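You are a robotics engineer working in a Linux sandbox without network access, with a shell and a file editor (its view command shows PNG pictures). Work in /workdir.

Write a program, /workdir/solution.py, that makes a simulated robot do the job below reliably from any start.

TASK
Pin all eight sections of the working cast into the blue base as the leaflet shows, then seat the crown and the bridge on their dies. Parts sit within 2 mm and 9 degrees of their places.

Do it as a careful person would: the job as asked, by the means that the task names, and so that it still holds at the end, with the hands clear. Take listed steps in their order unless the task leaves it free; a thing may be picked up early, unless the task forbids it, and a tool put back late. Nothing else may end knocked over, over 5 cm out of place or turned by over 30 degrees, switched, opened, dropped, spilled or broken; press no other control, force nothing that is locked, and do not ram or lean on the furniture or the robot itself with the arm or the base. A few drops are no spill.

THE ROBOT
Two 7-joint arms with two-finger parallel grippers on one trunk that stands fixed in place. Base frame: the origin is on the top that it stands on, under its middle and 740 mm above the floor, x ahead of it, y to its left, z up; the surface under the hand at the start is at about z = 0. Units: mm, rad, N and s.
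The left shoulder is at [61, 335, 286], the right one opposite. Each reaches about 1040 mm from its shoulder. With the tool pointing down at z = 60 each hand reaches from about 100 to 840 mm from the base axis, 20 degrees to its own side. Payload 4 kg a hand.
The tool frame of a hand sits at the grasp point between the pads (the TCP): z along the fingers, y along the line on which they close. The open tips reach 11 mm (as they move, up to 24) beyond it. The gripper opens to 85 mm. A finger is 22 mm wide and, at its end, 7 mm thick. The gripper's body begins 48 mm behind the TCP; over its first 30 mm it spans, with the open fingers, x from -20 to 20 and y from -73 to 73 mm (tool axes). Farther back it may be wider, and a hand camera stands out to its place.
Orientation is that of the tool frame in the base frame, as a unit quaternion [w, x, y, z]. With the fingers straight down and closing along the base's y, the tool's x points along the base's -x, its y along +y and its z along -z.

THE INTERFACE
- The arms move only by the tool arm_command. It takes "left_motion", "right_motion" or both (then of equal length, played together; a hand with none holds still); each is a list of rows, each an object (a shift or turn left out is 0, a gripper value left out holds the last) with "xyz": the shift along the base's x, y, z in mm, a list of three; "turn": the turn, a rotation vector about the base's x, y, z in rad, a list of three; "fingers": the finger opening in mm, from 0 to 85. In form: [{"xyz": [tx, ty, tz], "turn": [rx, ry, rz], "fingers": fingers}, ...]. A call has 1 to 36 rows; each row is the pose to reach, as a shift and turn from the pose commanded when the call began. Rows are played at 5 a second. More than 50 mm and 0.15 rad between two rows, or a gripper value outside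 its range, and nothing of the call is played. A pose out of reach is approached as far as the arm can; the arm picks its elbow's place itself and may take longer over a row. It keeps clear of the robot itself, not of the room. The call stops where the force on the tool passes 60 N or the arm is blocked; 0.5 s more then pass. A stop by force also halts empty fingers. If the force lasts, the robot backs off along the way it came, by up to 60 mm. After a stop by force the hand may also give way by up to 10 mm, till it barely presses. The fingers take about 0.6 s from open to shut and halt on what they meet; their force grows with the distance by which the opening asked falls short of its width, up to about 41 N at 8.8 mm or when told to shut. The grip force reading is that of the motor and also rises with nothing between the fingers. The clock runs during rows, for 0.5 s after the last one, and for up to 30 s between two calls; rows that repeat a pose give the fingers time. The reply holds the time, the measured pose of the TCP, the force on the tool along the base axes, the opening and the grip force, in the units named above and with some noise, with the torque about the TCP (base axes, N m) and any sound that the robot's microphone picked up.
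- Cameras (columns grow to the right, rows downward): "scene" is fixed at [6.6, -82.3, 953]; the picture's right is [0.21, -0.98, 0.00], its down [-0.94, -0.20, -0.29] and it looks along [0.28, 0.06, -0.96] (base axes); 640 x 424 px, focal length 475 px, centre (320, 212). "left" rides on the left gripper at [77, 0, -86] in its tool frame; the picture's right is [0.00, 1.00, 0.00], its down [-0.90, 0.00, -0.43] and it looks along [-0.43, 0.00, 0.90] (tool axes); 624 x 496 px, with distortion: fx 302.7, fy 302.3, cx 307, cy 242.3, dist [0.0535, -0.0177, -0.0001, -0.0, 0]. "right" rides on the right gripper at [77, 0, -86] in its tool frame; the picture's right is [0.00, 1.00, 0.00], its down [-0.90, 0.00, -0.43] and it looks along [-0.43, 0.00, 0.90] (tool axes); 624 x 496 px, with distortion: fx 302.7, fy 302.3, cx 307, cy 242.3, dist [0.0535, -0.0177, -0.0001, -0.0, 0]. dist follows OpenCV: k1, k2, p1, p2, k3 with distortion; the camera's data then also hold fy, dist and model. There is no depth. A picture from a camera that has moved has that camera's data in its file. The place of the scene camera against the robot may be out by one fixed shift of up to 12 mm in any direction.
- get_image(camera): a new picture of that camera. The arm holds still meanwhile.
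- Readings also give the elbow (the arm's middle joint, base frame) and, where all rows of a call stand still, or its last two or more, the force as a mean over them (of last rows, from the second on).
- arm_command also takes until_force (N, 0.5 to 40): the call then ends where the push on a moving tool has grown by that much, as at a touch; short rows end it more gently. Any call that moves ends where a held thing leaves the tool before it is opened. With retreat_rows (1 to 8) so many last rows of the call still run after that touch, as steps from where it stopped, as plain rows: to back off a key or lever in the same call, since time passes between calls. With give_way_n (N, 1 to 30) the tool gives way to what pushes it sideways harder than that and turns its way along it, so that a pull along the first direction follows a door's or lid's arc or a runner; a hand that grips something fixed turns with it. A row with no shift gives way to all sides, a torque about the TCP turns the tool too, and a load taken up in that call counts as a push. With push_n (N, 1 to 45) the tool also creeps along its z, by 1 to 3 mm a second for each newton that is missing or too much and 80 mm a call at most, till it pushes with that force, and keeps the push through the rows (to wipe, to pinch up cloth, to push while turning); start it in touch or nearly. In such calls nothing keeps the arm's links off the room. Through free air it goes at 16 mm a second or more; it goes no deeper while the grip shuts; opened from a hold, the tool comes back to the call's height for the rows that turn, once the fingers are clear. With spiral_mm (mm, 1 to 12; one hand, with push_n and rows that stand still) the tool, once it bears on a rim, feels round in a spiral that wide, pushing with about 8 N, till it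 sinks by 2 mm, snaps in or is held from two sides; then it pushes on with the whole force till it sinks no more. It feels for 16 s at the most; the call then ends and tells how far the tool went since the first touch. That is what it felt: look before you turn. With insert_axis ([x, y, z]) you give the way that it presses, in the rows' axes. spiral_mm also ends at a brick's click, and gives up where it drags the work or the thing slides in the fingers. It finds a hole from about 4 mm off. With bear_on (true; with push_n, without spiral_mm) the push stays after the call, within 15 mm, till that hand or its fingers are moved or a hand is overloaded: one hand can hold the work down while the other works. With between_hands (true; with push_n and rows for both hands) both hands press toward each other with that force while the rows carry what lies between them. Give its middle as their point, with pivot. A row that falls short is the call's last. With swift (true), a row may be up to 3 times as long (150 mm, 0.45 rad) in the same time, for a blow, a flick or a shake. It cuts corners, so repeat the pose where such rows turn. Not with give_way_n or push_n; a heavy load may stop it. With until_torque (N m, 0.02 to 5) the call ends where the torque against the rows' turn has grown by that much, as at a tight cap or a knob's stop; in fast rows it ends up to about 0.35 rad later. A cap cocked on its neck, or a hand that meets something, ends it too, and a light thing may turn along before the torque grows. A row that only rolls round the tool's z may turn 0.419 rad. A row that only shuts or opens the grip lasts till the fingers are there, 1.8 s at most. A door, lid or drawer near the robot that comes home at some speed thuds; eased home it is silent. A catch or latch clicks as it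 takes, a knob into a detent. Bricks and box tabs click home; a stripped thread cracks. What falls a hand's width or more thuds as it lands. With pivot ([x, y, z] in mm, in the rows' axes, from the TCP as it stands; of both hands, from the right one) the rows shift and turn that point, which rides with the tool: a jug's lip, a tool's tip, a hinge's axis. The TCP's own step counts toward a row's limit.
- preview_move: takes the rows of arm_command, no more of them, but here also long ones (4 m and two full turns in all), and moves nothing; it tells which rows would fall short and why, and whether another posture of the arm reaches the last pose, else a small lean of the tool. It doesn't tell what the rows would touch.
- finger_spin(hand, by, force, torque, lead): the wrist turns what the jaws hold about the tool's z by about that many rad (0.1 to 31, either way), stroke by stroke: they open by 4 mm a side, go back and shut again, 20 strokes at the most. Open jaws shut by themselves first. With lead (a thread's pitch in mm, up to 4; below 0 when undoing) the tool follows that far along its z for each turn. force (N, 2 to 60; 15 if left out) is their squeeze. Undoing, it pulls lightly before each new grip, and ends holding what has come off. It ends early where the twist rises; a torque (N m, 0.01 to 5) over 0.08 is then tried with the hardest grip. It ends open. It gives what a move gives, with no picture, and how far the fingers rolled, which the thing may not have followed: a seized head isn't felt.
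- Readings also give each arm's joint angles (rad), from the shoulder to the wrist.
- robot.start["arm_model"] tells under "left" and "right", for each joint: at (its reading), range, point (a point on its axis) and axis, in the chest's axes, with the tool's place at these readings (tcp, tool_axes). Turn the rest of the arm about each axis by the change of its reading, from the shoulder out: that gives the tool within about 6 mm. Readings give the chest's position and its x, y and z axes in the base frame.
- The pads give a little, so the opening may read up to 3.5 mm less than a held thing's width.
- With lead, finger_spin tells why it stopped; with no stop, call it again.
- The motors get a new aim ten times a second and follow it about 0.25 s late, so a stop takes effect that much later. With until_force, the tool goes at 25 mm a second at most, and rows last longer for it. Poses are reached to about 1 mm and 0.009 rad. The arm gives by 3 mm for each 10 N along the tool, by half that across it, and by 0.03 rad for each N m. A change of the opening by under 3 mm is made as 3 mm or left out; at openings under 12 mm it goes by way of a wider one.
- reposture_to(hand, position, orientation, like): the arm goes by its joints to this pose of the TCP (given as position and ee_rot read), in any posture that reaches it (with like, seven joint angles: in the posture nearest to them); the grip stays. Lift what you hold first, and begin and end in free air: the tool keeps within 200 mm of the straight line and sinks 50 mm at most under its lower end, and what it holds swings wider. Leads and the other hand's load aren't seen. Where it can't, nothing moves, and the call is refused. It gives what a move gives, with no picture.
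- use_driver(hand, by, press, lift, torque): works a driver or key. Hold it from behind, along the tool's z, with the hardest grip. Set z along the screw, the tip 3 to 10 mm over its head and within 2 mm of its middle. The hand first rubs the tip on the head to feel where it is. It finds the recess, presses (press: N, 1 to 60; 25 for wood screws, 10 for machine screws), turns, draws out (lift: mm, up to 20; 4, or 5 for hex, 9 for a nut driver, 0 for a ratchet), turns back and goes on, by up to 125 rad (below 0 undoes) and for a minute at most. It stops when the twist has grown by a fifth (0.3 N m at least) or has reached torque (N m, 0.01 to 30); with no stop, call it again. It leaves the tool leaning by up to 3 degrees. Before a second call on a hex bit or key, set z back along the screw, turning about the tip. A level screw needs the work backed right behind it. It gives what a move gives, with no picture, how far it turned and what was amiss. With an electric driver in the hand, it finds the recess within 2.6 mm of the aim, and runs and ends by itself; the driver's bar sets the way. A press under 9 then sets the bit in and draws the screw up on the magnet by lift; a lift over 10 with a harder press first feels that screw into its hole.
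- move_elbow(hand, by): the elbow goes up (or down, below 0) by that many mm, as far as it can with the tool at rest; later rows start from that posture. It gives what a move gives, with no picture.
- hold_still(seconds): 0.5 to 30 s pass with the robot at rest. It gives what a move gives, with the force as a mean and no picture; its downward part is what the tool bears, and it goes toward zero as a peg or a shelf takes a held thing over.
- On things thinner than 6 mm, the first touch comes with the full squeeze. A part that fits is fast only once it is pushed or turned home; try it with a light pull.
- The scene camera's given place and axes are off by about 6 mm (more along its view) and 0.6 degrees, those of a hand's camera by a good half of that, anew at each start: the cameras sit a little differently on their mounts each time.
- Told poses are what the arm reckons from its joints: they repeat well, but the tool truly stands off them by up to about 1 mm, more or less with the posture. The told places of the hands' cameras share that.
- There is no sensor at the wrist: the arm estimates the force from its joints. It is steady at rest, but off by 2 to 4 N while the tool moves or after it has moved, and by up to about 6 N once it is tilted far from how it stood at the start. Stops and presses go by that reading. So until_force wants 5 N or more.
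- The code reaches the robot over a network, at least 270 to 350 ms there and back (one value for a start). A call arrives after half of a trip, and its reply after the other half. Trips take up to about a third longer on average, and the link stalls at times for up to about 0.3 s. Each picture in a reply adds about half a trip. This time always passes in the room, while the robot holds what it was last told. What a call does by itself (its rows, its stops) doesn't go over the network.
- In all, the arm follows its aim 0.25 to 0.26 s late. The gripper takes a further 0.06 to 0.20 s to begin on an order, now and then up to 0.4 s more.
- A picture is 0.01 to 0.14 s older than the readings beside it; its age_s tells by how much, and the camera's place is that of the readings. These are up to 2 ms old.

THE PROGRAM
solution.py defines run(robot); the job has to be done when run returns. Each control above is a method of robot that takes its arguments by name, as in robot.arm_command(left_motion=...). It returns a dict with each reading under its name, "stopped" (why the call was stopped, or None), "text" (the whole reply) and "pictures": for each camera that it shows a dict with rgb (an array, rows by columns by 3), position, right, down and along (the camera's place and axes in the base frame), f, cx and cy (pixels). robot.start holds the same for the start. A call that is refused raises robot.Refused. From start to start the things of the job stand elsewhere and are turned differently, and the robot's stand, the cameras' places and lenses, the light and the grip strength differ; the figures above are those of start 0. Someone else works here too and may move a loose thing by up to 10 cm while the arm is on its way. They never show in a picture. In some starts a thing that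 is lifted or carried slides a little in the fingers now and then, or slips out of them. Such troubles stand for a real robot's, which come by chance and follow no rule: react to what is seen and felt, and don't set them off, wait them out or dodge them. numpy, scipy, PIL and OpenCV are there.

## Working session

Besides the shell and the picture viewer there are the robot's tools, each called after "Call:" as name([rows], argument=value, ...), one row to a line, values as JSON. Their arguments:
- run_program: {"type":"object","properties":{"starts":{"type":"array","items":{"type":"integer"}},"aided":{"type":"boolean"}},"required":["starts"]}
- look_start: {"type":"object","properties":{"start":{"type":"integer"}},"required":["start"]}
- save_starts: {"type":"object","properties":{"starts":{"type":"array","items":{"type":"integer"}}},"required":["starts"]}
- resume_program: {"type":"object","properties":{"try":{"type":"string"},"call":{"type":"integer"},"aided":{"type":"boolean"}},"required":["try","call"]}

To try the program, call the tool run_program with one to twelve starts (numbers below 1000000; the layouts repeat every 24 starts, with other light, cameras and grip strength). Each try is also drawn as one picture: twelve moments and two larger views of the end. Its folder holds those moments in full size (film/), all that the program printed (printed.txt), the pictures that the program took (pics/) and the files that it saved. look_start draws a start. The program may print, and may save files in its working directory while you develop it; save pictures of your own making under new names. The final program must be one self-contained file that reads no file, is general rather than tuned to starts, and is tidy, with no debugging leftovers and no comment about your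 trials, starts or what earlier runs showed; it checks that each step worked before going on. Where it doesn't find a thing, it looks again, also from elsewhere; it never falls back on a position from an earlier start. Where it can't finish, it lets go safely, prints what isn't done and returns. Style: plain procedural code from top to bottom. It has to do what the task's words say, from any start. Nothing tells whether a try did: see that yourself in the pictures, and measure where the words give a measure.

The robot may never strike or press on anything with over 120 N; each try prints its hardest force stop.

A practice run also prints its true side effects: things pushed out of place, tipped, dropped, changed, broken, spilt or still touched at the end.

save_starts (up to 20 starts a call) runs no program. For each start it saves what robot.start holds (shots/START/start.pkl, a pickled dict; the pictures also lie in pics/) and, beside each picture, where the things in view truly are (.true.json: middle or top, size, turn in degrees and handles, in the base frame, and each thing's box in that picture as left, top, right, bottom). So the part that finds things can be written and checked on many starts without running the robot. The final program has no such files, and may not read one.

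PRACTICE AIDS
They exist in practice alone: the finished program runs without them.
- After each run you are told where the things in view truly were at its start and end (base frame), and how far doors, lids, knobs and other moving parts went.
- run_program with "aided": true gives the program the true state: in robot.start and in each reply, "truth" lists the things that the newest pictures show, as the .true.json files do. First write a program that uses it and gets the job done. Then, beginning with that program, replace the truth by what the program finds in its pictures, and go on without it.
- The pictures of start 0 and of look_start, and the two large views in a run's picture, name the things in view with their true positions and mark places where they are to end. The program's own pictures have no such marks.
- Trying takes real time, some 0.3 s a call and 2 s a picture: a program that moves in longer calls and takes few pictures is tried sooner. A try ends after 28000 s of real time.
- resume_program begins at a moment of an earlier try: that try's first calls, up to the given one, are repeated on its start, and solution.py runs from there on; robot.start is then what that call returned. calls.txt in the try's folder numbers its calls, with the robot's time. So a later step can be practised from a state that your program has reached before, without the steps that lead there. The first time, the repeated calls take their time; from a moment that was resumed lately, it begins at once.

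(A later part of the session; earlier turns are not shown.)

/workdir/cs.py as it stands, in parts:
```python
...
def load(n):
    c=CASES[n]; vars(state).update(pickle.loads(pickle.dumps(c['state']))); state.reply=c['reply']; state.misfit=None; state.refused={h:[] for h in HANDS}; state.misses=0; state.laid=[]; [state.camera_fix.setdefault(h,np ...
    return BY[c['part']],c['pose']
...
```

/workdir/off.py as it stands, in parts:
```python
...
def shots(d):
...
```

```bash
cd /workdir && cat src/a_geometry.py src/b_things.py
```

```text
"""Pins the eight sections of a working cast into its base, then seats bridge and crown.

Lengths are in mm and angles in rad. A pose is a 4 x 4 matrix; without a word
on its frame it is given in the robot's base frame.
"""
import re
from itertools import product
from types import SimpleNamespace

import cv2
import numpy as np
from scipy.interpolate import CubicSpline
from scipy.optimize import least_squares
from scipy.spatial import ConvexHull, KDTree
from scipy.spatial.transform import Rotation

state = SimpleNamespace()


# ---------------------------------------------------------------- poses

def shift(x=0.0, y=0.0, z=0.0):
    pose = np.eye(4)
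    pose[:3, 3] = x, y, z
    return pose


def turn(x=0.0, y=0.0, z=0.0):
    """The pose that turns by the rotation vector (x, y, z)."""
    pose = np.eye(4)
    pose[:3, :3] = cv2.Rodrigues(np.array([x, y, z], float))[0]
    return pose


def nudge(six):
    return shift(*six[:3]) @ turn(*six[3:])


def level(x, y, z, yaw):
    return shift(x, y, z) @ turn(z=yaw)


def inverse(pose):
    return np.linalg.inv(pose)


def moved(pose, points):
    return np.asarray(points, float) @ pose[:3, :3].T + pose[:3, 3]


def rotation_vector(pose):
    return Rotation.from_matrix(pose[:3, :3]).as_rotvec()


def yaw_of(pose):
    return np.arctan2(pose[1, 0], pose[0, 0])


def wrapped(angle):
    return (angle + np.pi) % (2 * np.pi) - np.pi


def distance(one, other):
    return np.linalg.norm(one[:3, 3] - other[:3, 3])


def angle(one, other):
    return 2 * np.arcsin(min(np.linalg.norm((one - other)[:3, :3]) / np.sqrt(8), 1))


def at_height(pose, z):
    return shift(z=z - pose[2, 3]) @ pose


def between(start, goal, share):
    pose = turn(*share * rotation_vector(goal @ inverse(start))) @ start
    pose[:3, 3] = start[:3, 3] + share * (goal - start)[:3, 3]
    return pose


# ---------------------------------------------------------------- shapes
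# A body is a convex solid, given by its corners.

def lattice(half_x, half_y, step=2.0):
    return np.mgrid[-half_x:half_x + 0.1:step, -half_y:half_y + 0.1:step].reshape(2, -1).T


def box(middle, size):
    corners = np.array([(x, y, z) for x in (-1, 1) for y in (-1, 1) for z in (-1, 1)])
    return middle + corners * np.array(size) / 2


def loft(*rings, power=2.0, count=16):
    """The body through level rings (half x, half y, z, y of the middle); a power over 2 squares them."""
    around = np.arange(count) * 2 * np.pi / count
    unit = np.c_[np.cos(around), np.sin(around)]
    unit /= np.linalg.norm(unit, power, axis=1, keepdims=True)
    return np.vstack([np.c_[unit * (a, b) + (0, y), np.full(count, z)] for a, b, z, y in rings])


def skin(bodies, step):
    """Points all over the faces of bodies, about a step apart."""
    points = []
    for body in bodies:
        for corners in body[ConvexHull(body).simplices]:
            count = 1 + int(np.linalg.norm(corners - np.roll(corners, 1, 0), axis=1).max() / step)
            near, far = np.triu_indices(count + 1)
            points.append(np.c_[near, far - near, count - far] @ corners / count)
    points = np.vstack(points)
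    return points[np.unique(np.round(points / step), axis=0, return_index=True)[1]]


# ---------------------------------------------------------------- the things
# The base's frame lies on its top, midway between the red and the green dot, with the
# front teeth toward -y. A holder's frame lies on the table under its middle. A part's
# frame lies level with the underside of the blocks, midway between its pins, with x along
# the arch and the cheek side toward -y. Teeth count from the front, those at -x below zero.

BASE_TOP = 62.0
HOLDER_TOP = 18.0
HOLDERS = 'left holder', 'right holder'
LEAFLET_LEAN = 0.49
BASE_RIM = np.array([(39.85, 37.65), (45.95, 9.05), (31.1, -31.65), (10.15, -46.55),
                     (-10.15, -46.55), (-31.1, -31.65), (-45.95, 9.05), (-39.85, 37.65)], np.float32)
DOTS = np.array([(-19.08, 0, 0), (18.98, 0, 0), (14.32, -13.84, 0)])

# For each tooth: x and y of its middle, the length of arch that it takes up, half its length
# and thickness, its height, the shares of length and thickness left at its top, and its lean.
TEETH = np.array([(5.05, -35.71, 9.52, 4.59, 2.00, 25.9, 0.96, 0.43, -1.2),
                  (13.00, -32.07, 8.32, 3.61, 2.44, 24.2, 0.96, 0.36, -1.1),
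                  (19.27, -26.42, 8.99, 4.15, 3.69, 25.2, 0.34, 0.10, -1.1),
                  (24.14, -19.33, 8.23, 3.73, 4.78, 22.8, 0.61, 0.77, 0.2),
                  (27.47, -11.73, 8.26, 3.68, 4.73, 22.7, 0.74, 0.77, 0.2),
                  (29.95, -2.01, 11.73, 5.48, 5.85, 22.0, 0.84, 0.80, 0.1),
                  (31.04, 9.69, 11.76, 5.50, 5.95, 22.0, 0.81, 0.75, 0.3),
                  (31.68, 21.43, 11.74, 5.41, 6.04, 22.0, 0.83, 0.71, 0.3)])
# Half widths and heights of a block's cross-section, and half the width of a saw cut.
BLOCKS = {'teeth': ((7.3, 0), (7.3, 9.35), (6.13, 14.1), (4.1, 16.4)),
          'bare': ((7.3, 0), (7.3, 9.35), (6.13, 13.0), (4.1, 14.9)),
          'die': ((7.3, 0), (7.3, 9.1), (5.8, 10.3), (4.35, 12.0))}
SAW_CUT = 0.37
CAP_RIM = 15.15
SWIVELS = np.radians(sorted(range(-10, 11), key=abs))
PIN = np.array([(side * x, y, z) for side in (1, -1) for x, y, z in (
    (1.5, -2.2, 0), (1.0, 2.2, 0), (1.0, -1.4, -9.5), (0.65, 1.4, -9.5), (0.5, -0.8, -11), (0.35, 0.8, -11))])


def arch_curve():
    """The line through the teeth's middles, and how far along it each tooth of one half stands."""
    middles = np.vstack([TEETH[::-1, :2] * (-1, 1), TEETH[:, :2]])
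    run = np.r_[0, np.cumsum(np.linalg.norm(np.diff(middles, axis=0), axis=1))]
    run -= run[-1] / 2
    return CubicSpline(run, middles, bc_type='natural'), run[len(TEETH):]


ARCH, TOOTH_RUN = arch_curve()


def on_arch(run):
    return level(*ARCH(run), 0, np.arctan2(*ARCH(run, 1)[::-1]))


def at_tooth(tooth):
    return on_arch(np.sign(tooth) * TOOTH_RUN[abs(tooth) - 1])


def tooth_bodies(tooth, ground_down):
    """A whole tooth, or the stump of a die, in the base's frame."""
    a, b, top, top_a, top_b, lean = TEETH[abs(tooth) - 1, 3:]
    if ground_down:
        rings = [[(0.63 * a, 0.68 * b, 12.0, 0), (0.82 * a, 0.84 * b, 15.85, 0)],
                 [(0.82 * a - 0.8, 0.84 * b - 0.9, 15.85, 0), (0.53 * a, 0.56 * b, 20.3, 0),
                  (0.44 * a, 0.49 * b, 20.8, 0)]]
    else:
        rings = [[(0.81 * a, 0.88 * b, CAP_RIM, 0), (a, b, 7.65 + 0.49 * top, 0),
                  (a * (0.72 + 0.28 * top_a), b * (0.72 + 0.28 * top_b), 2.85 + 0.81 * top, 0.6 * lean),
                  (a * top_a, b * top_b, top, lean)]]
    return [moved(at_tooth(tooth), loft(*stack, power=3.7)) for stack in rings]


def pinch(points, aside=0.0, depth=np.inf, half=11.0):
    """Where pads that close along y meet a part's skin: the middle, the width, and the lesser area of contact."""
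    across = points[(np.abs(points[:, 0] - aside) < half) & (points[:, 2] < depth), 1]
    if len(across) < 20:
        return 0, 0, 0
    low, high = across.min(), across.max()
    return (low + high) / 2, high - low, 0.64 * min((across < low + 0.6).sum(), (across > high - 0.6).sum())


def make_part(name, kind, teeth, pins, holder, slot):
    """One part: its shape, its slot in a holder and its seat in the base.

    pins names the teeth that have a pin under them or, for a cap, a die. reach tells how far
    above its seat a part first meets the base or its dies; middle is the frame in which pads lie flat on it.
    """
    ends = np.r_[0, np.cumsum(TEETH[:, 2])]
    cuts = [np.sign(tooth) * ends[abs(tooth) - back] for tooth in teeth for back in (0, 1)]
    runs = np.linspace(min(cuts) + SAW_CUT, max(cuts) - SAW_CUT, 2 * (1 + int(np.ptp(cuts) / 9)) + 1)
    bodies = []
    if kind != 'cap':
        profile = [(0, side * y, z) for side in (1, -1) for y, z in BLOCKS[kind]]
        bodies += [np.vstack([moved(on_arch(run), profile) for run in runs[n:n + 3]])
                   for n in range(0, len(runs) - 1, 2)]
    if kind != 'bare':
        bodies += [body for tooth in teeth for body in tooth_bodies(tooth, kind == 'die')]
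    seat = between(at_tooth(pins[0]), at_tooth(pins[-1]), 0.5)
    bodies = [moved(inverse(seat), body) for body in bodies]
    points = skin(bodies, 0.8)
    waist = inverse(seat) @ on_arch(runs.mean()) @ shift(z=18.4 if kind == 'cap' else 4.7)
    frames = [waist @ turn(z=yaw) for yaw in SWIVELS]
    rods = [] if kind == 'cap' else [moved(inverse(seat) @ at_tooth(pin), PIN) for pin in pins]
    return SimpleNamespace(
        name=name, kind=kind, teeth=teeth, holder=holder, seat=shift(z=1.0 * (kind == 'cap')) @ seat,
        reach=4.6 if kind == 'cap' else 11.0,
        slot=shift(slot[0], slot[1] - 0.15, HOLDER_TOP - 5 * (kind == 'cap')),
        middle=min(frames, key=lambda frame: round(pinch(moved(inverse(frame), points))[1], 1)),
        bodies=bodies, pins=rods, skin=points, whole=skin(bodies + rods, 0.8), centre=shift(*points.mean(0)), on_teeth=pins)


# In the order of the leaflet's steps: large sections, small sections, restorations.
PARTS = [
    make_part('two-molar section', 'teeth', (7, 8), (7, 8), 'right holder', (30, 24)),
    make_part('single molar section', 'teeth', (-7,), (-7,), 'left holder', (52, -24)),
    make_part('three-tooth section', 'teeth', (-5, -4, -3), (-5, -3), 'right holder', (52, -24)),
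    make_part('incisor section', 'teeth', (-2, -1, 1, 2, 3), (-2, 3), 'left holder', (0, -24)),
    make_part('blue die', 'die', (4,), (4,), 'left holder', (-30, 24)),
    make_part('toothless section', 'bare', (5,), (5,), 'right holder', (0, -24)),
    make_part('green die', 'die', (6,), (6,), 'left holder', (-52, -24)),
    make_part('red die', 'die', (-6,), (-6,), 'right holder', (-30, 24)),
    make_part('bridge', 'cap', (4, 5, 6), (4, 6), 'right holder', (-52, -24)),
    make_part('crown', 'cap', (-6,), (-6,), 'left holder', (30, 24)),
]
# The darkest points of the pin holes, as they show from above.
HOLES = {tooth: moved(at_tooth(tooth), (0, -0.15, -0.66)) for part in PARTS for tooth in part.on_teeth}


def holder_body():
    arc = np.radians(np.arange(0, 91, 22.5))
    rings = []
    for inset, z in (2.6, 0), (0, 2.6), (0, HOLDER_TOP - 0.65), (0.65, HOLDER_TOP - 0.02):
        corner = (64.85, 35.9) + (6 - inset) * np.c_[np.cos(arc), np.sin(arc)]
        for signs in (1, 1), (-1, 1), (1, -1), (-1, -1):
            rings.append(np.c_[corner * signs, np.full(len(arc), z)])
    return np.vstack(rings)


HOLDER = holder_body()
SLAB = np.vstack([np.c_[BASE_RIM * size, np.full(8, z)] for size, z in ((0.985, -0.02), (1, -0.7), (1, -16.2))])
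STAND = [loft((radius, radius, top, -3.4), (radius, radius, bottom, -3.4), count=32)
         for radius, top, bottom in ((56.3, -16.2, -22), (28, -22, -50), (55, -50, -BASE_TOP))]
PEG = loft((3, 3, 5, 0), (1.8, 1.8, 19, 0))
SKIN = {cap.holder: skin([HOLDER] + [moved(cap.slot @ shift(z=1) @ inverse(cap.seat) @ at_tooth(tooth), PEG) for tooth in cap.on_teeth], 1.8)
        for cap in PARTS[-2:]}
SKIN['base'] = skin([SLAB] + STAND, 1.8)
LEAFLET_FOOT = (lattice(210, 30) + (0, 30)) @ [(1, 0, 0), (0, np.sin(LEAFLET_LEAN), np.cos(LEAFLET_LEAN))]
# A fence, in the base's frame, that keeps the hands from whatever stands at the back of the table.
FENCE = np.insert(lattice(600, 60, 10), 1, 240, axis=1)


# state.place holds the poses of the base, the holders and the leaflet. state.where tells for each
# part whether it is on the base or on its holder; it is None for a part that is held or lies loose.

def parts_on(name):
    return [part for part in PARTS if state.where[part.name] == name]


def fitting(part, name):
    return part.seat if name == 'base' else part.slot


def home(part, name):
    """The pose of a part that sits in the base or in its holder."""
    return state.place[name] @ fitting(part, name)


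def centre_of(part, pose):
    return (pose @ part.centre)[:3, 3]


def bodies_of(name):
    """The base or a holder with the parts on it, in its own frame."""
    parts = [moved(fitting(part, name), body) for part in parts_on(name) for body in part.bodies]
    return [SLAB if name == 'base' else HOLDER] + parts


def all_bodies(but=None):
    """All that stands on the work place, but for the base or one holder."""
    bodies = [moved(state.place[name], body) for name in SKIN if name != but for body in bodies_of(name)]
    return bodies + [moved(state.place['base'], body) for body in STAND]


def supports():
    """The bodies on which a loose part can lie, lowest first."""
    return ([moved(state.place[name], HOLDER) for name in HOLDERS]
            + [moved(state.place['base'], body) for body in (STAND[0], SLAB)])


def ground(points):
    """The height of the table, or of what stands on it, under each point."""
    heights = np.zeros(len(points))
    for body in supports():
        sides = ConvexHull(body[:, :2]).equations
        heights[(points[:, :2] @ sides[:, :2].T + sides[:, 2]).max(1) < 0] = body[:, 2].max()
    return heights
```

```bash
cd /workdir && cat src/c_vision.py src/c_z_loose.py
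```

```text
# ---------------------------------------------------------------- pictures

def look(hand):
    """Takes a picture with the hand's camera."""
    return make_view(hand, state.robot.get_image(camera=hand)['pictures'][hand])


def camera_pose(picture):
    pose = shift(*picture['position'])
    pose[:3, :3] = Rotation.from_matrix(np.transpose([picture[k] for k in ('right', 'down', 'along')])).as_matrix()
    return pose


def make_view(hand, picture):
    """A picture with its camera's pose, which is tied to the tool's so that both share one frame."""
    pose = camera_pose(picture) @ inverse(state.mount[hand])
    pose[:3, 3] = tool(hand)[:3, 3]
    view = SimpleNamespace(
        hand=hand, rgb=picture['rgb'].astype(np.float32), tool=pose, mount=pose @ state.mount[hand],
        camera=pose @ state.mount[hand] @ nudge(state.camera_fix.get(hand, np.zeros(6))), dist=picture['dist'],
        focal=np.array([picture['f'], picture['fy']]), centre=np.array([picture['cx'], picture['cy']]))
    view.shade = shades(view.rgb)
    view.free = np.ones(view.rgb.shape[:2], np.float32)
    for body in finger_shapes(finger_gap(hand)):
        hull = cv2.convexHull(project(view, moved(view.tool, body)).astype(np.int32))
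        cv2.fillConvexPoly(view.free, hull, 0)
    view.free = cv2.erode(view.free, np.ones((7, 7) if hand in state.camera_fix else (21, 21)))
    return view


def finger_shapes(gap):
    """Convex bodies, in the tool's frame, that cover the gripper as its camera sees it."""
    bodies = [box((0, 0, -62), (42, 150, 26))]
    for side in 1, -1:
        tip = box((0, side * (gap / 2 + 3.7), tip_reach(gap) - 19), (22, 7.4, 38))
        link = box((0, side * (gap / 2 + 10), tip_reach(gap) - 24), (15, 10, 34))
        knuckle = box((0, side * (gap / 4 + 32), -45), (38, 52, 40))
        bodies += [tip, np.vstack([link, knuckle])]
    return bodies


def tip_reach(gap):
    """How far the fingertips stand beyond the tool's centre point."""
    return np.sqrt(57.2 ** 2 - (gap / 2 - 5.5) ** 2) - 33.2


def project(view, points, camera=None):
    """The pixels at which points show."""
    seen = moved(inverse(view.camera if camera is None else camera), points)
    flat = seen[..., :2] / np.maximum(seen[..., 2:], 1)
    square = np.minimum((flat ** 2).sum(-1, keepdims=True), 3)
    return flat * (1 + view.dist[0] * square + view.dist[1] * square ** 2) * view.focal + view.centre


def sample(image, pixels):
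    pixels = np.asarray(pixels, np.float32)
    flat = pixels.reshape(len(pixels), -1, 2)
    values = cv2.remap(image, flat[..., 0], flat[..., 1], cv2.INTER_LINEAR)
    return values.reshape(pixels.shape[:-1] + image.shape[2:])


def shades(rgb):
    """Maps from 0 to 1 of the shades that matter, judged against the light grey table."""
    logs = np.log(cv2.GaussianBlur(rgb, (0, 0), 0.7) + 12)
    light = logs.mean(2)
    bright = light > np.percentile(light, 70)
    warm = logs[..., 0] - logs[..., 2]
    warm -= np.median(warm[bright])
    light -= np.median(light[bright])
    spot = cv2.morphologyEx(light, cv2.MORPH_BLACKHAT, np.ones((9, 9)))
    tint = cv2.morphologyEx(cv2.GaussianBlur(np.maximum(warm, 0), (0, 0), 1), cv2.MORPH_TOPHAT, np.ones((41, 41)))
    return {'blue': np.clip((-warm - 0.08) / 0.2, 0, 1) * (light > -0.9),
            'yellow': np.clip((warm - 0.2) / 0.4, 0, 1) * (logs[..., 0] - logs[..., 1] < 0.75),
            'ivory': np.clip(tint / 0.1, 0, 1) * (warm < 0.35),
            'dark': np.clip((-light - 0.35) / 0.4, 0, 1),
            'spot': np.clip(spot / 0.4, 0, 1)}


# ---------------------------------------------------------------- finding things roughly
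# A pattern is a list of layers. A layer names a shade and a height, and holds points
# of the thing's own frame with weights: above zero where the shade should show.

def layer(shade, z, points, inside, weight=1.0):
    return shade, z, points, weight * (inside / max(inside.sum(), 1) - ~inside / (~inside).sum())


def under(points, name, margin, but=None):
    """Which points of the base's or a holder's plan lie within a margin of the parts on it."""
    covered = np.zeros(len(points), bool)
    for part in parts_on(name):
        if part.name != but:
            covered |= KDTree(moved(fitting(part, name), part.skin)[:, :2]).query(points)[0] < margin
    return covered


def open_marks():
    """The base's dots and those of its holes that are still open."""
    filled = [hole for part in parts_on('base') for hole in part.on_teeth]
    return np.vstack([DOTS] + [place for hole, place in HOLES.items() if hole not in filled])


def base_pattern():
    points = lattice(56, 56)
    points = points[np.hypot(*points.T) < 57]
    depth = np.array([cv2.pointPolygonTest(BASE_RIM, tuple(p), True) for p in points])
    covered, yellow = under(points, 'base', 5), under(points, 'base', 1)
    top = points[(depth > 3) & ~covered]
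    spots = (np.abs(top[:, None] - open_marks()[:, :2]) <= 2).all(2).any(1)
    pattern = [layer('blue', BASE_TOP - 5, points[~covered], depth[~covered] > 0),
               layer('spot', BASE_TOP, top, spots, 0.7 * (1 - covered[depth > 0].mean()) ** 2)]
    return pattern + [layer('yellow', BASE_TOP + 10, points, yellow, 3 * yellow.mean())] * bool(yellow.any())


def holder_pattern(name):
    points = lattice(85, 55)
    top = (np.abs(points) < (71, 42)).all(1)
    covered, yellow = under(points, name, 1), under(points, name, 1, but='bridge')
    pattern = [layer('dark', HOLDER_TOP - 8, points[~covered], top[~covered])]
    return pattern + [layer('yellow', HOLDER_TOP + 10, points[top], yellow[top])] * bool(yellow.any())


def leaflet_pattern():
    """Rows across the leaflet's sloping face, with the spans of its coloured pictures."""
    rows = [('blue', 240, [(-172, -90)]), ('blue', 205, [(-162, -100)]), ('blue', 115, [(-20, 24)]),
            ('blue', 98, [(-20, 18), (92, 170)]), ('blue', 68, [(110, 152)]),
            ('yellow', 72, [(-22, 24), (98, 110), (153, 166)]), ('yellow', 40, [(115, 146)]),
            ('dark', 25, [(-28, 28)])]
    x = np.arange(-200.0, 201, 3)
    return [layer(shade, up * np.cos(LEAFLET_LEAN), np.c_[x, np.full(len(x), up * np.sin(LEAFLET_LEAN))],
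                  np.any([(x >= a) & (x <= b) for a, b in spans], 0)) for shade, up, spans in rows]


def match(views, pattern, middle, radius, cell, yaws, avoid=()):
    """Slides and turns a pattern over the table. Gives the best score (1 at most) and pose."""
    pad = int(max(np.hypot(*points.T).max() for _, _, points, _ in pattern) / cell) + 2
    steps = np.arange(-int(radius / cell) - pad, int(radius / cell) + pad + 1) * cell
    grid = np.stack(np.meshgrid(middle[0] + steps, middle[1] + steps, [0], indexing='ij'), -1)[:, :, 0]
    maps = []
    for shade, z, _, _ in pattern:
        total = count = 0
        for view in views:
            pixels = project(view, grid + (0, 0, z))
            free = sample(view.free, pixels)
            total, count = total + free * (sample(view.shade[shade], pixels) - 0.5), count + free
        maps.append(cv2.GaussianBlur(total / np.maximum(count, 1), (0, 0), 0.8))
    places = grid[pad:-pad, pad:-pad, :2]
    barred = sum(9.0 * (np.linalg.norm(places - pose[:2, 3], axis=2) < 70) for pose in avoid)
    best = -np.inf, None
    for yaw in yaws:
        score = -barred
        for image, (_, _, points, weights) in zip(maps, pattern):
            kernel = np.zeros((2 * pad + 1, 2 * pad + 1), np.float32)
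            cells = pad + np.round(points @ turn(z=yaw)[:2, :2].T / cell).astype(int)
            np.add.at(kernel, tuple(cells.T), weights)
            score = score + cv2.matchTemplate(image, kernel, cv2.TM_CCORR)
        at = np.unravel_index(score.argmax(), score.shape)
        if score[at] > best[0]:
            best = score[at], level(*places[at], 0, yaw)
    return 2 * best[0] / sum(np.abs(weights).sum() for *_, weights in pattern), best[1]


def fan(pose, degrees, step=1.5):
    return yaw_of(pose) + np.radians(np.arange(-degrees, degrees + 0.01, step))


def search(views, pattern, doubt=9, avoid=()):
    """Looks for a pattern all over the table; its first guess of the turn may be doubt degrees out."""
    _, rough = match(views, pattern, (250, 0), 620, 5, np.radians(np.arange(0, 360, 6)), avoid)
    return match(views, pattern, rough[:2, 3], 15, 1.5, fan(rough, doubt))


# ---------------------------------------------------------------- measuring things

def hidden(points, eye, body):
    """Which points lie in a body or behind it."""
    planes = ConvexHull(body).equations
    near, far = planes[:, :3] @ eye + planes[:, 3] - 1e-3, points @ planes[:, :3].T + planes[:, 3] - 1e-3
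    crossing = near / (near - far + 1e-12)
    enter = np.where(near > 0, np.where(far < 0, crossing, 2), 0).max(1)
    return enter <= np.where((near < 0) & (far > 0), crossing, 1).min(1)


def outline(view, pose, bodies, hiding=(), step=1.5):
    """Points on the visible outlines of a thing's bodies, and their normals in the picture."""
    placed = [moved(pose, body) for body in bodies]
    points, normals, owners = [], [], []
    for number, body in enumerate(placed):
        pixels = project(view, body)
        order = cv2.convexHull(pixels.astype(np.float32), returnPoints=False)[:, 0]
        sides = np.roll(pixels[order], -1, 0) - pixels[order]
        lengths = np.linalg.norm(sides, axis=1) + 1e-9
        ends = np.cumsum(lengths)
        run = np.arange(step / 2, ends[-1], max(step, ends[-1] / 250))
        side = np.searchsorted(ends, run)
        rest = ((ends[side] - run) / lengths[side])[:, None]
        points.append(body[order[side]] * rest + body[np.roll(order, -1)[side]] * (1 - rest))
        normals.append((sides[:, ::-1] * (1, -1) / lengths[:, None])[side])
        owners += [number] * len(run)
    points, normals, owners = np.vstack(points), np.vstack(normals), np.array(owners)
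    pixels = project(view, points)
    shown = sample(view.free, pixels) > 0.99
    for number, body in enumerate(placed + list(hiding)):
        corners = project(view, body)
        near = shown & (owners != number) & ((pixels > corners.min(0) - 1) & (pixels < corners.max(0) + 1)).all(1)
        if near.any():
            shown[near] = ~hidden(points[near], view.camera[:3, 3], body)
    return moved(inverse(pose), points[shown]), normals[shown]


def edges(view, pixels, normals, reach):
    """Where along each normal the colour changes most steeply, and how clear that edge is, from 0 to 1."""
    steps = np.arange(-reach - 1.5, reach + 1.51, 0.25)
    profile = sample(view.rgb, pixels[:, None] + normals[:, None] * steps[:, None])
    change, steps = np.linalg.norm(profile[:, :-6] - profile[:, 6:], axis=2), steps[3:-3]
    peak = (change * np.exp(-0.35 * (steps / reach) ** 2)).argmax(1)
    height = change[np.arange(len(peak)), peak]
    weight = np.maximum(change - 0.6 * height[:, None], 0) * (np.abs(steps - steps[peak, None]) <= 1.5)
    clear = np.clip(height / (7 + 0.08 * profile.mean((1, 2))) - 1, 0, 1)
    return (weight * steps).sum(1) / (weight.sum(1) + 1e-9), clear


def fit_outline(views, pose, doubt, bodies, hiding=(), reaches=(4, 2, 1.5)):
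    """Moves a thing till its outlines lie on the edges in the pictures.

    doubt tells how far its pose may be out along and about its own axes. Gives the
    new pose and the share of the outlines that then lies on an edge.
    """
    change, doubt = np.zeros(6), np.array(doubt, float)
    for reach in reaches:
        now, traced = pose @ nudge(change * doubt), []
        for view in views:
            points, normals = outline(view, now, bodies, hiding)
            if len(points) >= 8:
                pixels = project(view, moved(now, points))
                offsets, clear = edges(view, pixels, normals, reach)
                traced.append((view, points, normals, pixels + normals * offsets[:, None], clear))
        if not traced:
            return pose, 0.0
        weights = np.concatenate([clear for *_, clear in traced])

        def misses(change):
            trial = pose @ nudge(change * doubt)
            return np.concatenate([((project(view, moved(trial, points)) - found) * normals).sum(1)
                                   for view, points, normals, found, _ in traced])

        def residuals(change):
            miss = misses(change)
            return np.r_[weights * miss / np.hypot(1, miss / (0.3 * reach)), change]

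        change = least_squares(residuals, change, max_nfev=12).x
    return pose @ nudge(change * doubt), np.mean((np.abs(misses(change)) < 0.7) * weights)


def base_marks(view, base):
    """The dots and open holes that show whole: their places on the base and their pixels."""
    patch = np.stack(np.meshgrid(*[np.arange(-6, 6.1, 0.25)] * 2, [0]), -1)[:, :, 0]
    red, green, blue = view.rgb.transpose(2, 0, 1) + 4
    # The dots are told by their hue, which shadows leave alone; the holes by their darkness.
    tones = [green / red, blue / green, (green / blue) ** 1.5] + [green + blue - 7] * len(HOLES)
    places, pixels = [], []
    for mark, tone in zip(open_marks(), tones):
        grid = project(view, moved(base, patch + mark))
        values = sample(tone, grid)
        ink = np.clip((0.7 - values / (np.percentile(values, 60) + 1e-3)) / 0.35, 0, 1)
        labels = cv2.connectedComponents((ink > 0).astype(np.uint8))[1]
        blob = (labels == labels[24, 24]) & (ink > 0)
        ring = (cv2.dilate(blob.astype(np.uint8), np.ones((7, 7))) > 0) & ~blob
        colours = sample(view.rgb, grid)[ring]
        if (8 < blob.sum() / 16 < 30 and sample(view.free, grid)[ring].min() > 0.99
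                and np.mean(colours[:, 2] < 0.85 * colours[:, 0]) < 0.03):
            places.append(mark)
            pixels.append(np.average(grid[blob], 0, ink[blob]))
    return np.reshape(places, (-1, 3)), np.reshape(pixels, (-1, 2))


def base_seen(view, hiding=()):
    """The base's pose as one view shows it, by the parts on it, its dots and its holes.

    The base is clamped fast, but the arm's own error changes a little with its posture.
    """
    base = state.place['base']
    if parts_on('base'):
        base = fit_outline([view], base, (0.5, 0.5, 1e-3, 1e-5, 1e-5, 0.004), bodies_of('base')[1:],
                           [moved(base, SLAB), *hiding], (2.5, 1.5))[0]
    places, pixels = base_marks(view, base)
    doubt = np.array([0.3, 0.3, 0, 0, 0, 0.002])

    def residuals(change):
        return np.r_[(project(view, moved(base @ nudge(change * doubt), places)) - pixels).ravel() / 0.3, change]

    seen = base @ nudge(least_squares(residuals, np.zeros(6), loss='soft_l1').x * doubt)
    trace('base', (inverse(state.place['base']) @ seen)[:2, 3], (inverse(base) @ seen)[:2, 3], round(np.degrees(yaw_of(state.place['base']) - yaw_of(seen)), 2), len(places))
    return seen


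def locate(view, name, hiding=()):
    """Measures where the base or a holder stands; a holder may have been moved. Tells whether it showed."""
    if name == 'base':
        state.place[name] = base_seen(view, hiding)
        return True
    last, pattern = at_height(state.place[name], 0), holder_pattern(name)
    others = [state.place[other] for other in HOLDERS if other != name]
    _, rough = match([view], pattern, last[:2, 3], 130, 4, fan(last, 45, 5), others)
    _, rough = match([view], pattern, rough[:2, 3], 9, 1, fan(rough, 6))
    doubt = (2, 2, 1.5 * (1.001 - view.tool[2, 2] ** 2), 1e-5, 1e-5, 0.02)  # a slanting view mixes up height and place
    fits = [fit_outline([view], pose, doubt, bodies_of(name), all_bodies(but=name) + list(hiding), (5, 2.5, 1.5))
            for pose in (last, rough)]
    pose, share = fits[1] if fits[1][1] > fits[0][1] + 0.05 else fits[0]
    trace('locate', name, (inverse(last) @ pose)[:3, 3], round(np.degrees(yaw_of(pose) - yaw_of(last)), 2), round(fits[0][1], 2), round(fits[1][1], 2))
    if share > 0.45:
        state.place[name] = pose
    return share > 0.45


def contrast(view, poses, bodies, hiding=()):
    """For poses that are turned alike: how well a thing's outlines there part different colours."""
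    points, normals = outline(view, poses[len(poses) // 2], bodies, hiding)
    if len(points) < 8:
        return np.zeros(len(poses))
    pixels = project(view, np.array([moved(pose, points) for pose in poses]))
    step = np.log((sample(view.rgb, pixels - 1.3 * normals) + 12) / (sample(view.rgb, pixels + 1.3 * normals) + 12))
    light = step.mean(2)
    strength = np.linalg.norm(step - light[..., None], axis=2) / 0.25 + np.abs(light) / 1.5
    return (strength / (strength + 1)).mean(1)


def fit_held(view, part, held):
    """The pose of a part between the fingers, in the tool's frame, from where it was thought to be.

    One picture hardly shows how deep the part sits, so that is left as it was. The less square
    the grip, the more the part may have turned.
    """
    pads = shift(z=tip_reach(finger_gap(view.hand)) - 5)
    bodies = [moved(inverse(pads) @ held, body) for body in part.bodies + part.pins]
    slides = np.arange(-8, 8.1, 0.4)
    best = -np.inf, None
    for lean in np.radians(np.arange(-24, 25, 3)):
        poses = [view.tool @ pads @ shift(x=slide) @ turn(y=lean) for slide in slides]
        scores = contrast(view, poses, bodies) - 0.05 * np.tanh(np.hypot(slides / 2.5, lean / 0.12)) - 0.4 * lean ** 2
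        if scores.max() > best[0]:
            best = scores.max(), poses[scores.argmax()]
    askew = 0.06 * (1 - abs(held[1, 1] * held[2, 2]))
    doubt = (1, 0.2 + 5 * askew, 0.05, 0.002 + askew, 0.02, 0.01 + askew)
    pose, share = fit_outline([view], best[1], doubt, bodies, reaches=(2.5, 1.5))
    seen = inverse(view.tool) @ pose @ inverse(pads) @ held
    trace('held', (seen - held)[:3, 3], np.degrees(rotation_vector(seen @ inverse(held))), round(best[0], 2), round(share, 2))
    return seen


def sitting(views, part, name):
    """How much better a part's outlines fit if it is home than if it stands proud or is missing."""
    if part.name == 'crown' and name != 'base':
        # It mirrors the black holder and loses its outline there, so its colour has to tell.
        top = moved(home(part, name), part.skin[part.skin[:, 2] > 21])
        return np.mean([colour_at(view, part, top)[0] for view in views]) - 0.6 if views else -1
    hiding = all_bodies()
    shares = [fit_outline(views, shift(z=z) @ home(part, name), (0.2, 0.2, 0.3, 0.005, 0.005, 0.02),
                          part.bodies, hiding, (2, 1.5))[1] for z in (0, 3, 5, 7, 9)]
    trace('sitting', part.name, len(views), np.array(shares))
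    return shares[0] - max(0.33, *shares[1:])


def fit_camera(views):
    """Finds how the camera sits on its mount, and the base's pose, from views of the base.

    Gives both and the typical miss in pixels, or None if too few marks showed.
    """
    base, marked = state.place['base'], []
    for view in views:
        _, seen = match([view], base_pattern(), base[:2, 3], 18, 1, fan(base, 3, 1))
        places, pixels = base_marks(view, seen @ shift(z=BASE_TOP))
        if len(places) >= 3:
            marked.append((view, places, pixels))
    if len(marked) < 3:
        return None
    doubt = np.r_[[5] * 3, [0.01] * 3, 10, 10, 0.2, 1e-4, 1e-4, 0.05, ([0.2] * 3 + [0.001] * 3) * len(marked)]

    def misses(change):
        fix, offset, *jitters = (change * doubt).reshape(-1, 6)
        return np.vstack([project(view, moved(base @ nudge(offset), places), view.mount @ nudge(fix + jitter))
                          - pixels for (view, places, pixels), jitter in zip(marked, jitters)]).ravel()

    change = least_squares(lambda c: np.r_[misses(c) / 0.15, c], np.zeros(len(doubt)), loss='soft_l1').x
    fix, offset = (change * doubt)[:12].reshape(2, 6)
    return fix, base @ nudge(offset), np.median(np.abs(misses(change)))



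# ---------------------------------------------------------------- finding a part that lies loose

def colour_at(view, part, points):
    """Which points show a loose part's colour, and which of them can't be judged from this view."""
    taken = (view.free < 1).astype(np.uint8)
    for name in SKIN:
        for body in bodies_of(name)[1:]:
            cv2.fillConvexPoly(taken, cv2.convexHull(project(view, moved(state.place[name], body)).astype(np.int32)), 1)
    pixels = project(view, points)
    unknown = sample(1 - cv2.dilate(taken, np.ones((7, 7))), pixels) < 1
    for body in supports():
        unknown |= hidden(points, view.camera[:3, 3], body)
    return (sample(view.shade['ivory' if part.name == 'bridge' else 'yellow'], pixels) > 0.5) & ~unknown, unknown


def stray_spots(views, part, middle):
    """Places round a middle where a part's colour shows though no part should be, likeliest first."""
    flat = middle[:2] + lattice(260, 260, 3)
    points = np.c_[flat, ground(flat) + 5]
    seen, unknown = np.reshape([colour_at(view, part, points) for view in views], (-1, 2, len(flat))).sum(0)
    x, y, _ = moved(inverse(state.place['leaflet']), points).T
    share = seen / (len(views) - unknown + 0.5) * ((y < 0) | (np.abs(x) > 260))
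    share = share.reshape(int(np.sqrt(len(flat))), -1)
    score = (cv2.GaussianBlur(share, (0, 0), 1.5) - 0.7 * cv2.GaussianBlur(share, (0, 0), 10)).ravel()
    spots = []
    while len(spots) < 3 and score.max() > 0.08:
        spots.append(points[score.argmax()])
        trace('spot', spots[-1], round(score.max(), 2))
        score[np.linalg.norm(points - spots[-1], axis=1) < 30] = 0
    return spots


def extents(view, part, spot):
    """Planes that wall in a loose part as one view shows it: normals, offsets from a spot, and which surely touch."""
    flat = lattice(40, 40, 0.5)
    seen, unknown = (mask.reshape(161, 161).astype(np.uint8) for mask in colour_at(view, part, spot + np.c_[flat, 0 * flat[:, 0]]))
    labels = cv2.connectedComponents(cv2.morphologyEx(seen, cv2.MORPH_CLOSE, np.ones((5, 5))))[1].ravel()
    votes = np.bincount(labels, np.exp(-(flat ** 2).sum(1) / 150) * (labels > 0))
    blob = labels == votes.argmax()
    if votes.max() < 20:
        return np.zeros((0, 3)), np.zeros(0), np.zeros(0, bool)
    around = np.arange(24) * np.pi / 12
    ways, ray = np.c_[np.cos(around), np.sin(around)], spot - view.camera[:3, 3]
    reach = flat[blob] @ ways.T
    cut = cv2.dilate(unknown, np.ones((7, 7))).ravel()[blob] > 0
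    return np.c_[ways, -ways @ ray[:2] / ray[2]], reach.max(0) - 0.3, ~cut[reach.argmax(0)]


def hull_of(part, bodies):
    """The outermost corners of a part's bodies and pins, taken from its centre."""
    corners = moved(inverse(part.centre), np.vstack(bodies + part.pins))
    return corners[ConvexHull(corners).vertices]


def rests(part):
    """The ways in which a part can lie on the table, as poses of its centre, lowest first."""
    faces = ConvexHull(hull_of(part, part.bodies)).equations
    poses = []
    for face in faces[np.argsort(-faces[:, 3])]:
        down, height = face[:3], -face[3]
        steady = (faces @ np.r_[height * down, 1]).max() < 0.2
        if steady and all(pose[2, :3] @ down > -0.99 for pose in poses):
            poses.append(shift(z=height))
            poses[-1][:3, :3] = Rotation.align_vectors([(0, 0, -1)], [down])[0].as_matrix()
    return poses


def rough_poses(walls, part, spot, resting):
    """Poses of a part's centre, each turned differently, in which it fills the walls; resting flat or not."""
    normals, offsets, sure = walls
    if resting:
        poses = np.array([turn(z=yaw) @ pose for pose in rests(part) for yaw in np.radians(range(0, 360, 5))])
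    else:
        poses = np.array([turn(*vector) for vector in Rotation.random(20000, random_state=0).as_rotvec()])
    corners = hull_of(part, part.bodies[:-1] if part.kind == 'die' else part.bodies)
    gaps = offsets - np.array([(normals @ pose[:3, :3] @ corners.T).max(1) for pose in poses])
    # Besides the place, the width of the blurred fringe round the part is unknown.
    slopes = np.c_[normals, np.ones(len(normals))]
    fits = gaps[:, sure] @ np.linalg.pinv(np.vstack([slopes[sure], np.diag([0.3, 0.3, 0.3, 3])]))[:, :-4].T
    misses = gaps - fits @ slopes.T
    costs = np.log1p(np.where(sure, misses, np.maximum(misses, 0)) ** 2).mean(1)
    places = spot + fits[:, :3]
    if resting:
        levels = poses[:, 2, 3:] + [0, *[body[:, 2].max() for body in supports()]]
        z = levels[np.arange(len(poses)), np.abs(levels - places[:, 2:]).argmin(1)]
        costs += 0.01 * (z - places[:, 2]) ** 2 + 0.2 * np.log(poses[:, 2, 3])
        places[:, 2] = z
    poses[:, :3, 3] = places
    found = []
    while len(found) < 12:
        found.append(poses[costs.argmin()])
        costs[(poses[:, :3, :3] * found[-1][:3, :3]).sum((1, 2)) > 1 + 2 * np.cos(0.45)] = np.inf
    return found


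def openings(part, wider=0.0):
    """Thin lids on the openings of a cap. Their rims show clearly when it lies upturned."""
    lids = []
    for tooth in part.on_teeth if part.kind == 'cap' else ():
        size = TEETH[abs(tooth) - 1, 3:5] * 0.83 - 1.25 + wider
        lid = loft((*size, CAP_RIM - 0.02, 0), (*size, CAP_RIM - 0.05, 0), power=2.8)
        lids.append(moved(inverse(at_height(part.seat, 0)) @ at_tooth(tooth), lid))
    return lids


def hollow(views, part, pose):
    """How much darker it is inside the openings of an upturned cap than on their rims."""
    rings = [moved(pose, np.vstack(openings(part, wider))) for wider in (0.6, -0.6)]
    rim, inside = ([np.log(sample(view.rgb, project(view, ring)) + 12) for view in views] for ring in rings)
    return np.mean(rim) - np.mean(inside)


def sunk(part, pose):
    """How deep a part in this pose would reach into the table or what stands on it."""
    corners = moved(pose, np.vstack(part.bodies))
    planes = [ConvexHull(body).equations for body in supports()] + [np.array([(0, 0, 1, 0)])]
    return max(-(corners @ faces[:, :3].T + faces[:, 3]).max(1).min() for faces in planes)


def fit_loose(views, part, pose, doubt, reaches=(4, 2.5, 1.5)):
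    """Like fit_outline for a loose part, with the doubt given along and about the room's axes."""
    frame = shift(*centre_of(part, pose))
    own = inverse(frame) @ pose
    bodies = [moved(own, body) for body in part.bodies + part.pins + openings(part)]
    frame, share = fit_outline(views, frame, doubt, bodies, all_bodies(), reaches)
    return frame @ own, share


def loose_pose(views, part, spot):
    """The likeliest pose of a loose part near a spot, or None. A pose that has proved wrong counts less."""
    walls = [np.concatenate(lists) for lists in zip(*[extents(view, part, spot) for view in views])]
    best = 0.3, None
    for resting in (True, False) if walls and walls[2].sum() >= 12 else ():
        doubt = (2, 2, 0.3, 0.04, 0.04, 0.1) if resting else (2, 2, 2, 0.15, 0.15, 0.15)
        for rough in rough_poses(walls, part, spot, resting):
            pose, score = fit_loose(views, part, rough @ inverse(part.centre), doubt)
            score -= 0.12 * (not resting) + 0.1 * max(sunk(part, pose) - 1, 0)
            if state.misfit is not None and angle(pose, state.misfit) < 0.5:
                score -= 0.1
            if part.kind == 'cap' and pose[2, 2] < -0.8:
                score += np.clip(hollow(views, part, pose) - 0.1, -0.15, 0.2)
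            best = max(best, (score, pose), key=lambda item: item[0])
    trace('LOOSE', round(best[0], 2), best[1] is not None and (centre_of(part, best[1]).round(1), round(np.degrees(np.arccos(best[1][2, 2]))), round(np.degrees(yaw_of(best[1])))))
    return best[1]
```

```bash
cd /workdir && cat fake.py | head -80; cat t59.py; cat exp/slip.py
```

```text
"""Offline run of the whole job's planning with a kinematic stand-in for the robot and no vision."""
import os; os.environ['OMP_NUM_THREADS']='1'
import dev,sys
from dev import *
L=pickle.load(open('layouts.pkl','rb')); D0=pickle.load(open('shots/0/start.pkl','rb'))
lv=lambda p,z=0: level(p[0],p[1],z,np.radians(p[2]))
def place_of(i):
    return {'base':lv(L[i]['base'],62),'left holder':lv(L[i]['hl']),'right holder':lv(L[i]['hr']),'leaflet':lv(L[i]['leaf'])@shift(0,-97)}
def rooms(pl):
    state.place=pl; o=[]
    for n in HOLDERS:
        rim=moved(pl[n],HOLDER); sk=moved(pl[n],SKIN[n]); x,y,_=moved(inverse(pl['leaflet']),sk).T
        o+=[min(np.hypot(*(sk-(60,s*330,0)).T[:2]).min() for s in(1,-1)),np.hypot(*sk.T[:2]).min(),np.maximum(-y,np.abs(x)-210).min(),np.hypot(*(sk-pl['base'][:3,3]).T[:2]).min()]
    return np.reshape(o,(2,4)).min(0)
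def random_place(seed):
    g=np.random.default_rng(seed); b=lv(L[g.integers(24)]['base'],0)
    while 1:
        pl={'base':at_height(b,62),'left holder':b@lv((-g.uniform(70,238),g.uniform(-143,50),g.uniform(-40,40))),'right holder':b@lv((g.uniform(70,238),g.uniform(-143,50),g.uniform(-40,40))),
            'leaflet':b@lv((g.uniform(-100,70),g.uniform(160,265),g.uniform(-13,13)))@shift(0,-97)}
        if (rooms(pl)>ROOMS).all() and KDTree(moved(pl['left holder'],SKIN['left holder'])).query(moved(pl['right holder'],SKIN['right holder']))[0].min()>10: return pl
ROOMS=np.min([rooms(place_of(i)) for i in range(24)],0)
NOTES=[]
class Fake:
    class Refused(Exception): pass
    def __init__(s): s.r=dict(D0); s.start=s.r; s.r.update(stopped=None,text='')
    def put(s,hand,p):
        s.r=dict(s.r); s.r[hand+'_position']=p[:3,3].copy(); s.r[hand+'_ee_rot']=np.roll(Rotation.from_matrix(p[:3,:3]).as_quat(),1); return s.r
    def poses(s,kw):
        hand='left' if 'left_motion' in kw else 'right'; a=state.aim[hand]; P=[]
        for r in kw[hand+'_motion']:
            p=turn(*r['turn'])@a; p[:3,3]=a[:3,3]+r['xyz']; P.append(p)
        return hand,a,P
    def bad(s,hand,a,P):
        lim=state.limits[hand]; b=solve_arm(hand,a)
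        for n,p in enumerate(P):
            for q in steps_to(a,p,40):
                j=solve_arm(hand,q)
                if j is None or (j<lim[:,0]-.02).any() or (j>lim[:,1]+.02).any() or (b is not None and np.abs(j-b).max()>2): return n+1,'joint'
                balls=moved(q,GUARD_BALLS[:,:3]); b=j
                for one,other,radius in robot_rods(hand):
                    rod=np.subtract(other,one); ne=one+np.clip((balls-one)@rod/(rod@rod),0,1)[:,None]*rod
                    if np.min(np.linalg.norm(balls-ne,axis=1)-radius-GUARD_BALLS[:,3])<-4: return n+1,'body'
            a=p
    def arm_command(s,**kw):
        hand,a,P=s.poses(kw); b=s.bad(hand,a,P)
        if b and a[2,3]<300: NOTES.append(f'!{b[1]}:{sys._getframe(3).f_code.co_name}')
        if hasattr(state,'obstacles'):
            c=min(np.min(state.obstacles.query(moved(p,HAND_BALLS[:,:3]))[0]-HAND_BALLS[:,3]) for p in P)
            if c<-1 and sys._getframe(3).f_code.co_name!='haul': NOTES.append(f'!hit{c:.0f}:{sys._getframe(3).f_code.co_name}')
        return s.put(hand,P[-1])
    def preview_move(s,**kw):
        b=s.bad(*s.poses(kw)); return {'text':f'fall short: row {b[0]} ({b[1]})' if b else 'ok'}
    def reposture_to(s,hand,position,orientation,like):
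        p=shift(*position); p[:3,:3]=Rotation.from_quat(np.roll(orientation,-1)).as_matrix(); return s.put(hand,p)
def patch():
    dev.look=lambda hand: SimpleNamespace(tool=tool(hand),hand=hand)
    dev.locate=lambda *a:True; dev.fit_held=lambda v,p,h:h; dev.sitting=lambda *a:1; dev.views_round=lambda *a,**k:[]
    dev.holding=lambda h:state.loaded; dev.finger_gap=lambda h:state.asked[h]+3.4*state.loaded
    dev.calibrate=lambda h:(state.camera_fix.update({h:np.zeros(6)}),setattr(state,'busy',h)); dev.fit_loose=lambda v,p,s,d:(s,1); dev.trace_move=lambda *a:None
    def tr(*a):
        if a[0]=='=====': NOTES.append('|'+a[1][:3])
        elif a[0]=='plan': NOTES.append(f"{a[2][0]}{a[1]:.1f}"+('' if abs(a[3][1])<.05 and abs(a[5])>0 else 'x'))
        elif a[0]=='HAUL': NOTES.append(f'H{a[1][0]}')
        elif a[0]=='RELAY' and a[1]<40: NOTES.append('RELAY')
    dev.trace=tr
def job(seed):
    patch(); NOTES.clear(); t=time.time(); pl=place_of(seed) if seed<24 else random_place(seed)
    begin(Fake()); state.place=pl
    for h in HANDS: state.aim[h]=shift(280,660*SIDE[h],HIGH)@DOWN; state.reply=state.robot.put(h,state.aim[h])
    _sd=dev.set_down
    def sd(part,hand,held,pose): _sd(part,hand,held,pose); state.lying=pose; NOTES.append('DOWN')
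    dev.set_down=sd; dev.find=lambda part:state.lying
    try:
        prepare()
        for p in PARTS:
            dev.trace('=====',p.name)
            if not fit_in(p): NOTES.append('FAIL')
    except Exception: NOTES.append(traceback.format_exc())
    dev.set_down=_sd
    o=[]
"""Planning of the recovery for random falls."""
from fake import *
def setup(seed):
    g=np.random.default_rng(seed); begin(Fake()); state.place=place_of(seed%24); state.camera_fix={h:np.zeros(6) for h in HANDS}
    k=g.integers(10); part=PARTS[k]
    for p in PARTS[:k]: state.where[p.name]='base'
    state.where[part.name]=None; state.misses,state.misfit,state.laid=0,None,[]; map_obstacles(); R=steady_rests(part)
    while 1:
        c=home(part,part.holder)[:3,3]+g.uniform(-.1,.8)*(home(part,'base')-home(part,part.holder))[:3,3]+g.normal(0,45,3)
        src=level(*c[:2],0,g.uniform(0,7))@R[g.integers(len(R))]; pts=moved(src,part.whole[::3]); h=ground(pts)
        if h.max()==h.min()<20 or (h.max()<47 and h.mean()<20 and (np.hypot(*(moved(inverse(state.place['base']),pts)[:,:2]+(0,3.4)).T)>55).all() and not (abs(h-18)<1).any()):
            src=shift(z=h.min())@src
            if elbow_room(pts).min()>8 and state.obstacles.query(moved(src,part.whole[part.whole@src[2,:3]+src[2,3]>h.min()+2.5]))[0].min()>1.2: return part,src
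def sim(seed):
    part,src=setup(seed); t=time.time(); o=f'{seed} {part.name[:7]} {src[2,:3].round().astype(int)}'; box={}
    def transfer(part,source,name,target=None,holds=None):
        nonlocal o
        target=home(part,name) if name else target
        w=plans(holds or grips(part,source,target),source,target)
        if not w: return False
        q=w[0]; state.busy=q.hand
        o+=f" >{(name or '')[:1] or target[2,:3].round().astype(int)}{q.hand[0]}{q.cost:.0f}"; box['to']=name,target; return True
    dev.transfer=transfer; dev.trace=lambda *a:None
    for k in range(7):
        names=['base',part.holder] if src[2,2]>.8 else [part.holder,'base']
        if not (any(transfer(part,src,nm) for nm in names) or relay(part,src)):
            w=sweeps(part,src)
            if not w: o+=f' STUCK {centre_of(part,src).round()} {elbow_room(src[None,:3,3]).round()}'; break
            d=(w[0][2][-1]-w[0][2][0])[:3,3]*.85; src=shift(*d)@src; src=shift(z=ground(src[None,:3,3])[0]%46-moved(src,part.whole)[:,2].min())@src; o+=' SWEEP'; map_obstacles(); continue
        if box['to'][0]: break
        src=box['to'][1]
        if src[2,2]>.9 and part.pins:
            ax=np.cross(src[:3,2],(0,0,1)); ax/=np.linalg.norm(ax); src=shift(*centre_of(part,src)[:2])@on_table(part,turn(*-1.29*ax)@src)
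    else: o+=' LOOP'
    return o.replace('[ ','[').replace('  ',' ').replace('  ',' ')+f' {time.time()-t:.0f}s'
if __name__=='__main__':
    import multiprocessing as mp
    A=[n for a in sys.argv[1:] for n in (range(*map(int,a.split(':'))) if ':' in a else [int(a)])]
    for r in mp.Pool(2).imap(sim,A): print(r,flush=True)

_fit_in = fit_in; HOOK = SimpleNamespace(part=None, done=set(), rng=None, rows=0)
def fit_in(part):
    if HOOK.rng is None: HOOK.rng = np.random.default_rng(int(abs(state.robot.start['left_position'][0] * 10 + state.robot.start['right_position'][1] * 1000)) + SEED)
    HOOK.part = part if part.name not in HOOK.done and HOOK.rng.random() < SHARE else None
    HOOK.done.add(part.name)
    if not _fit_in(part): raise RuntimeError('gave up')
    return True
_send = send
def send(hand, poses, gap=None, **options):
    import sys
    if HOOK.part and state.loaded and gap is None and not options and len(poses) > 5 and sys._getframe(2).f_code.co_name == 'carry':
        k = HOOK.rng.integers(0, len(poses) - 2)
        poses = poses[:k + 3]; wide = state.asked[hand] + 12
        rows = [as_row(state.aim[hand], pose, wide if n >= k else None) for n, pose in enumerate(poses)]
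        state.reply = state.robot.arm_command(**{hand + '_motion': rows}); state.aim[hand] = poses[-1]
        trace('HOOK', tool(hand)[:3, 3].round())
        HOOK.part = None
        _send(hand, [state.aim[hand]], state.asked[hand])
        return 'slipped'
    return _send(hand, poses, gap, **options)
SEED, SHARE = 1, 0.3
```

```bash
cd /workdir && ls v | head -50; ls v | wc -l; ls v | grep -i leaf; ls runs | tail -5; df -h . | tail -1
```

```text
a.png
b.png
c.png
fake1.txt
scenes0.png
scenes1.png
scenes2.png
scenes3.png
t59.txt
9
030_start59
030_start60
030_start61
030_start62
030_start63
/dev/vda        252G   14G   68G  18% /
```

```bash
cd /workdir && ls runs/030_start59 runs/030_start59/pics | head -30; ls pics | head; python - <<'E'
import pickle,glob,numpy as np
from PIL import Image
S=pickle.load(open(glob.glob('runs/030_start59/**/shots.pkl',recursive=True)[0],'rb'))
ims=[s['picture']['rgb'] for s in S[:4]]
Image.fromarray(np.vstack([np.hstack(ims[:2]),np.hstack(ims[2:])])).save('v/a.png')
E
```

```text
runs/030_start59:
calls.txt
film
film.png
log.txt
pics
printed.txt
shots.pkl
solution.py

runs/030_start59/pics:
000_left.json
000_left.png
000_right.json
000_right.png
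000_scene.json
000_scene.png
005_left.json
005_left.png
007_left.json
007_left.png
012_right.json
012_right.png
014_right.json
014_right.png
022_left.json
022_left.png
027_left.json
027_left.png
032_left.json
```

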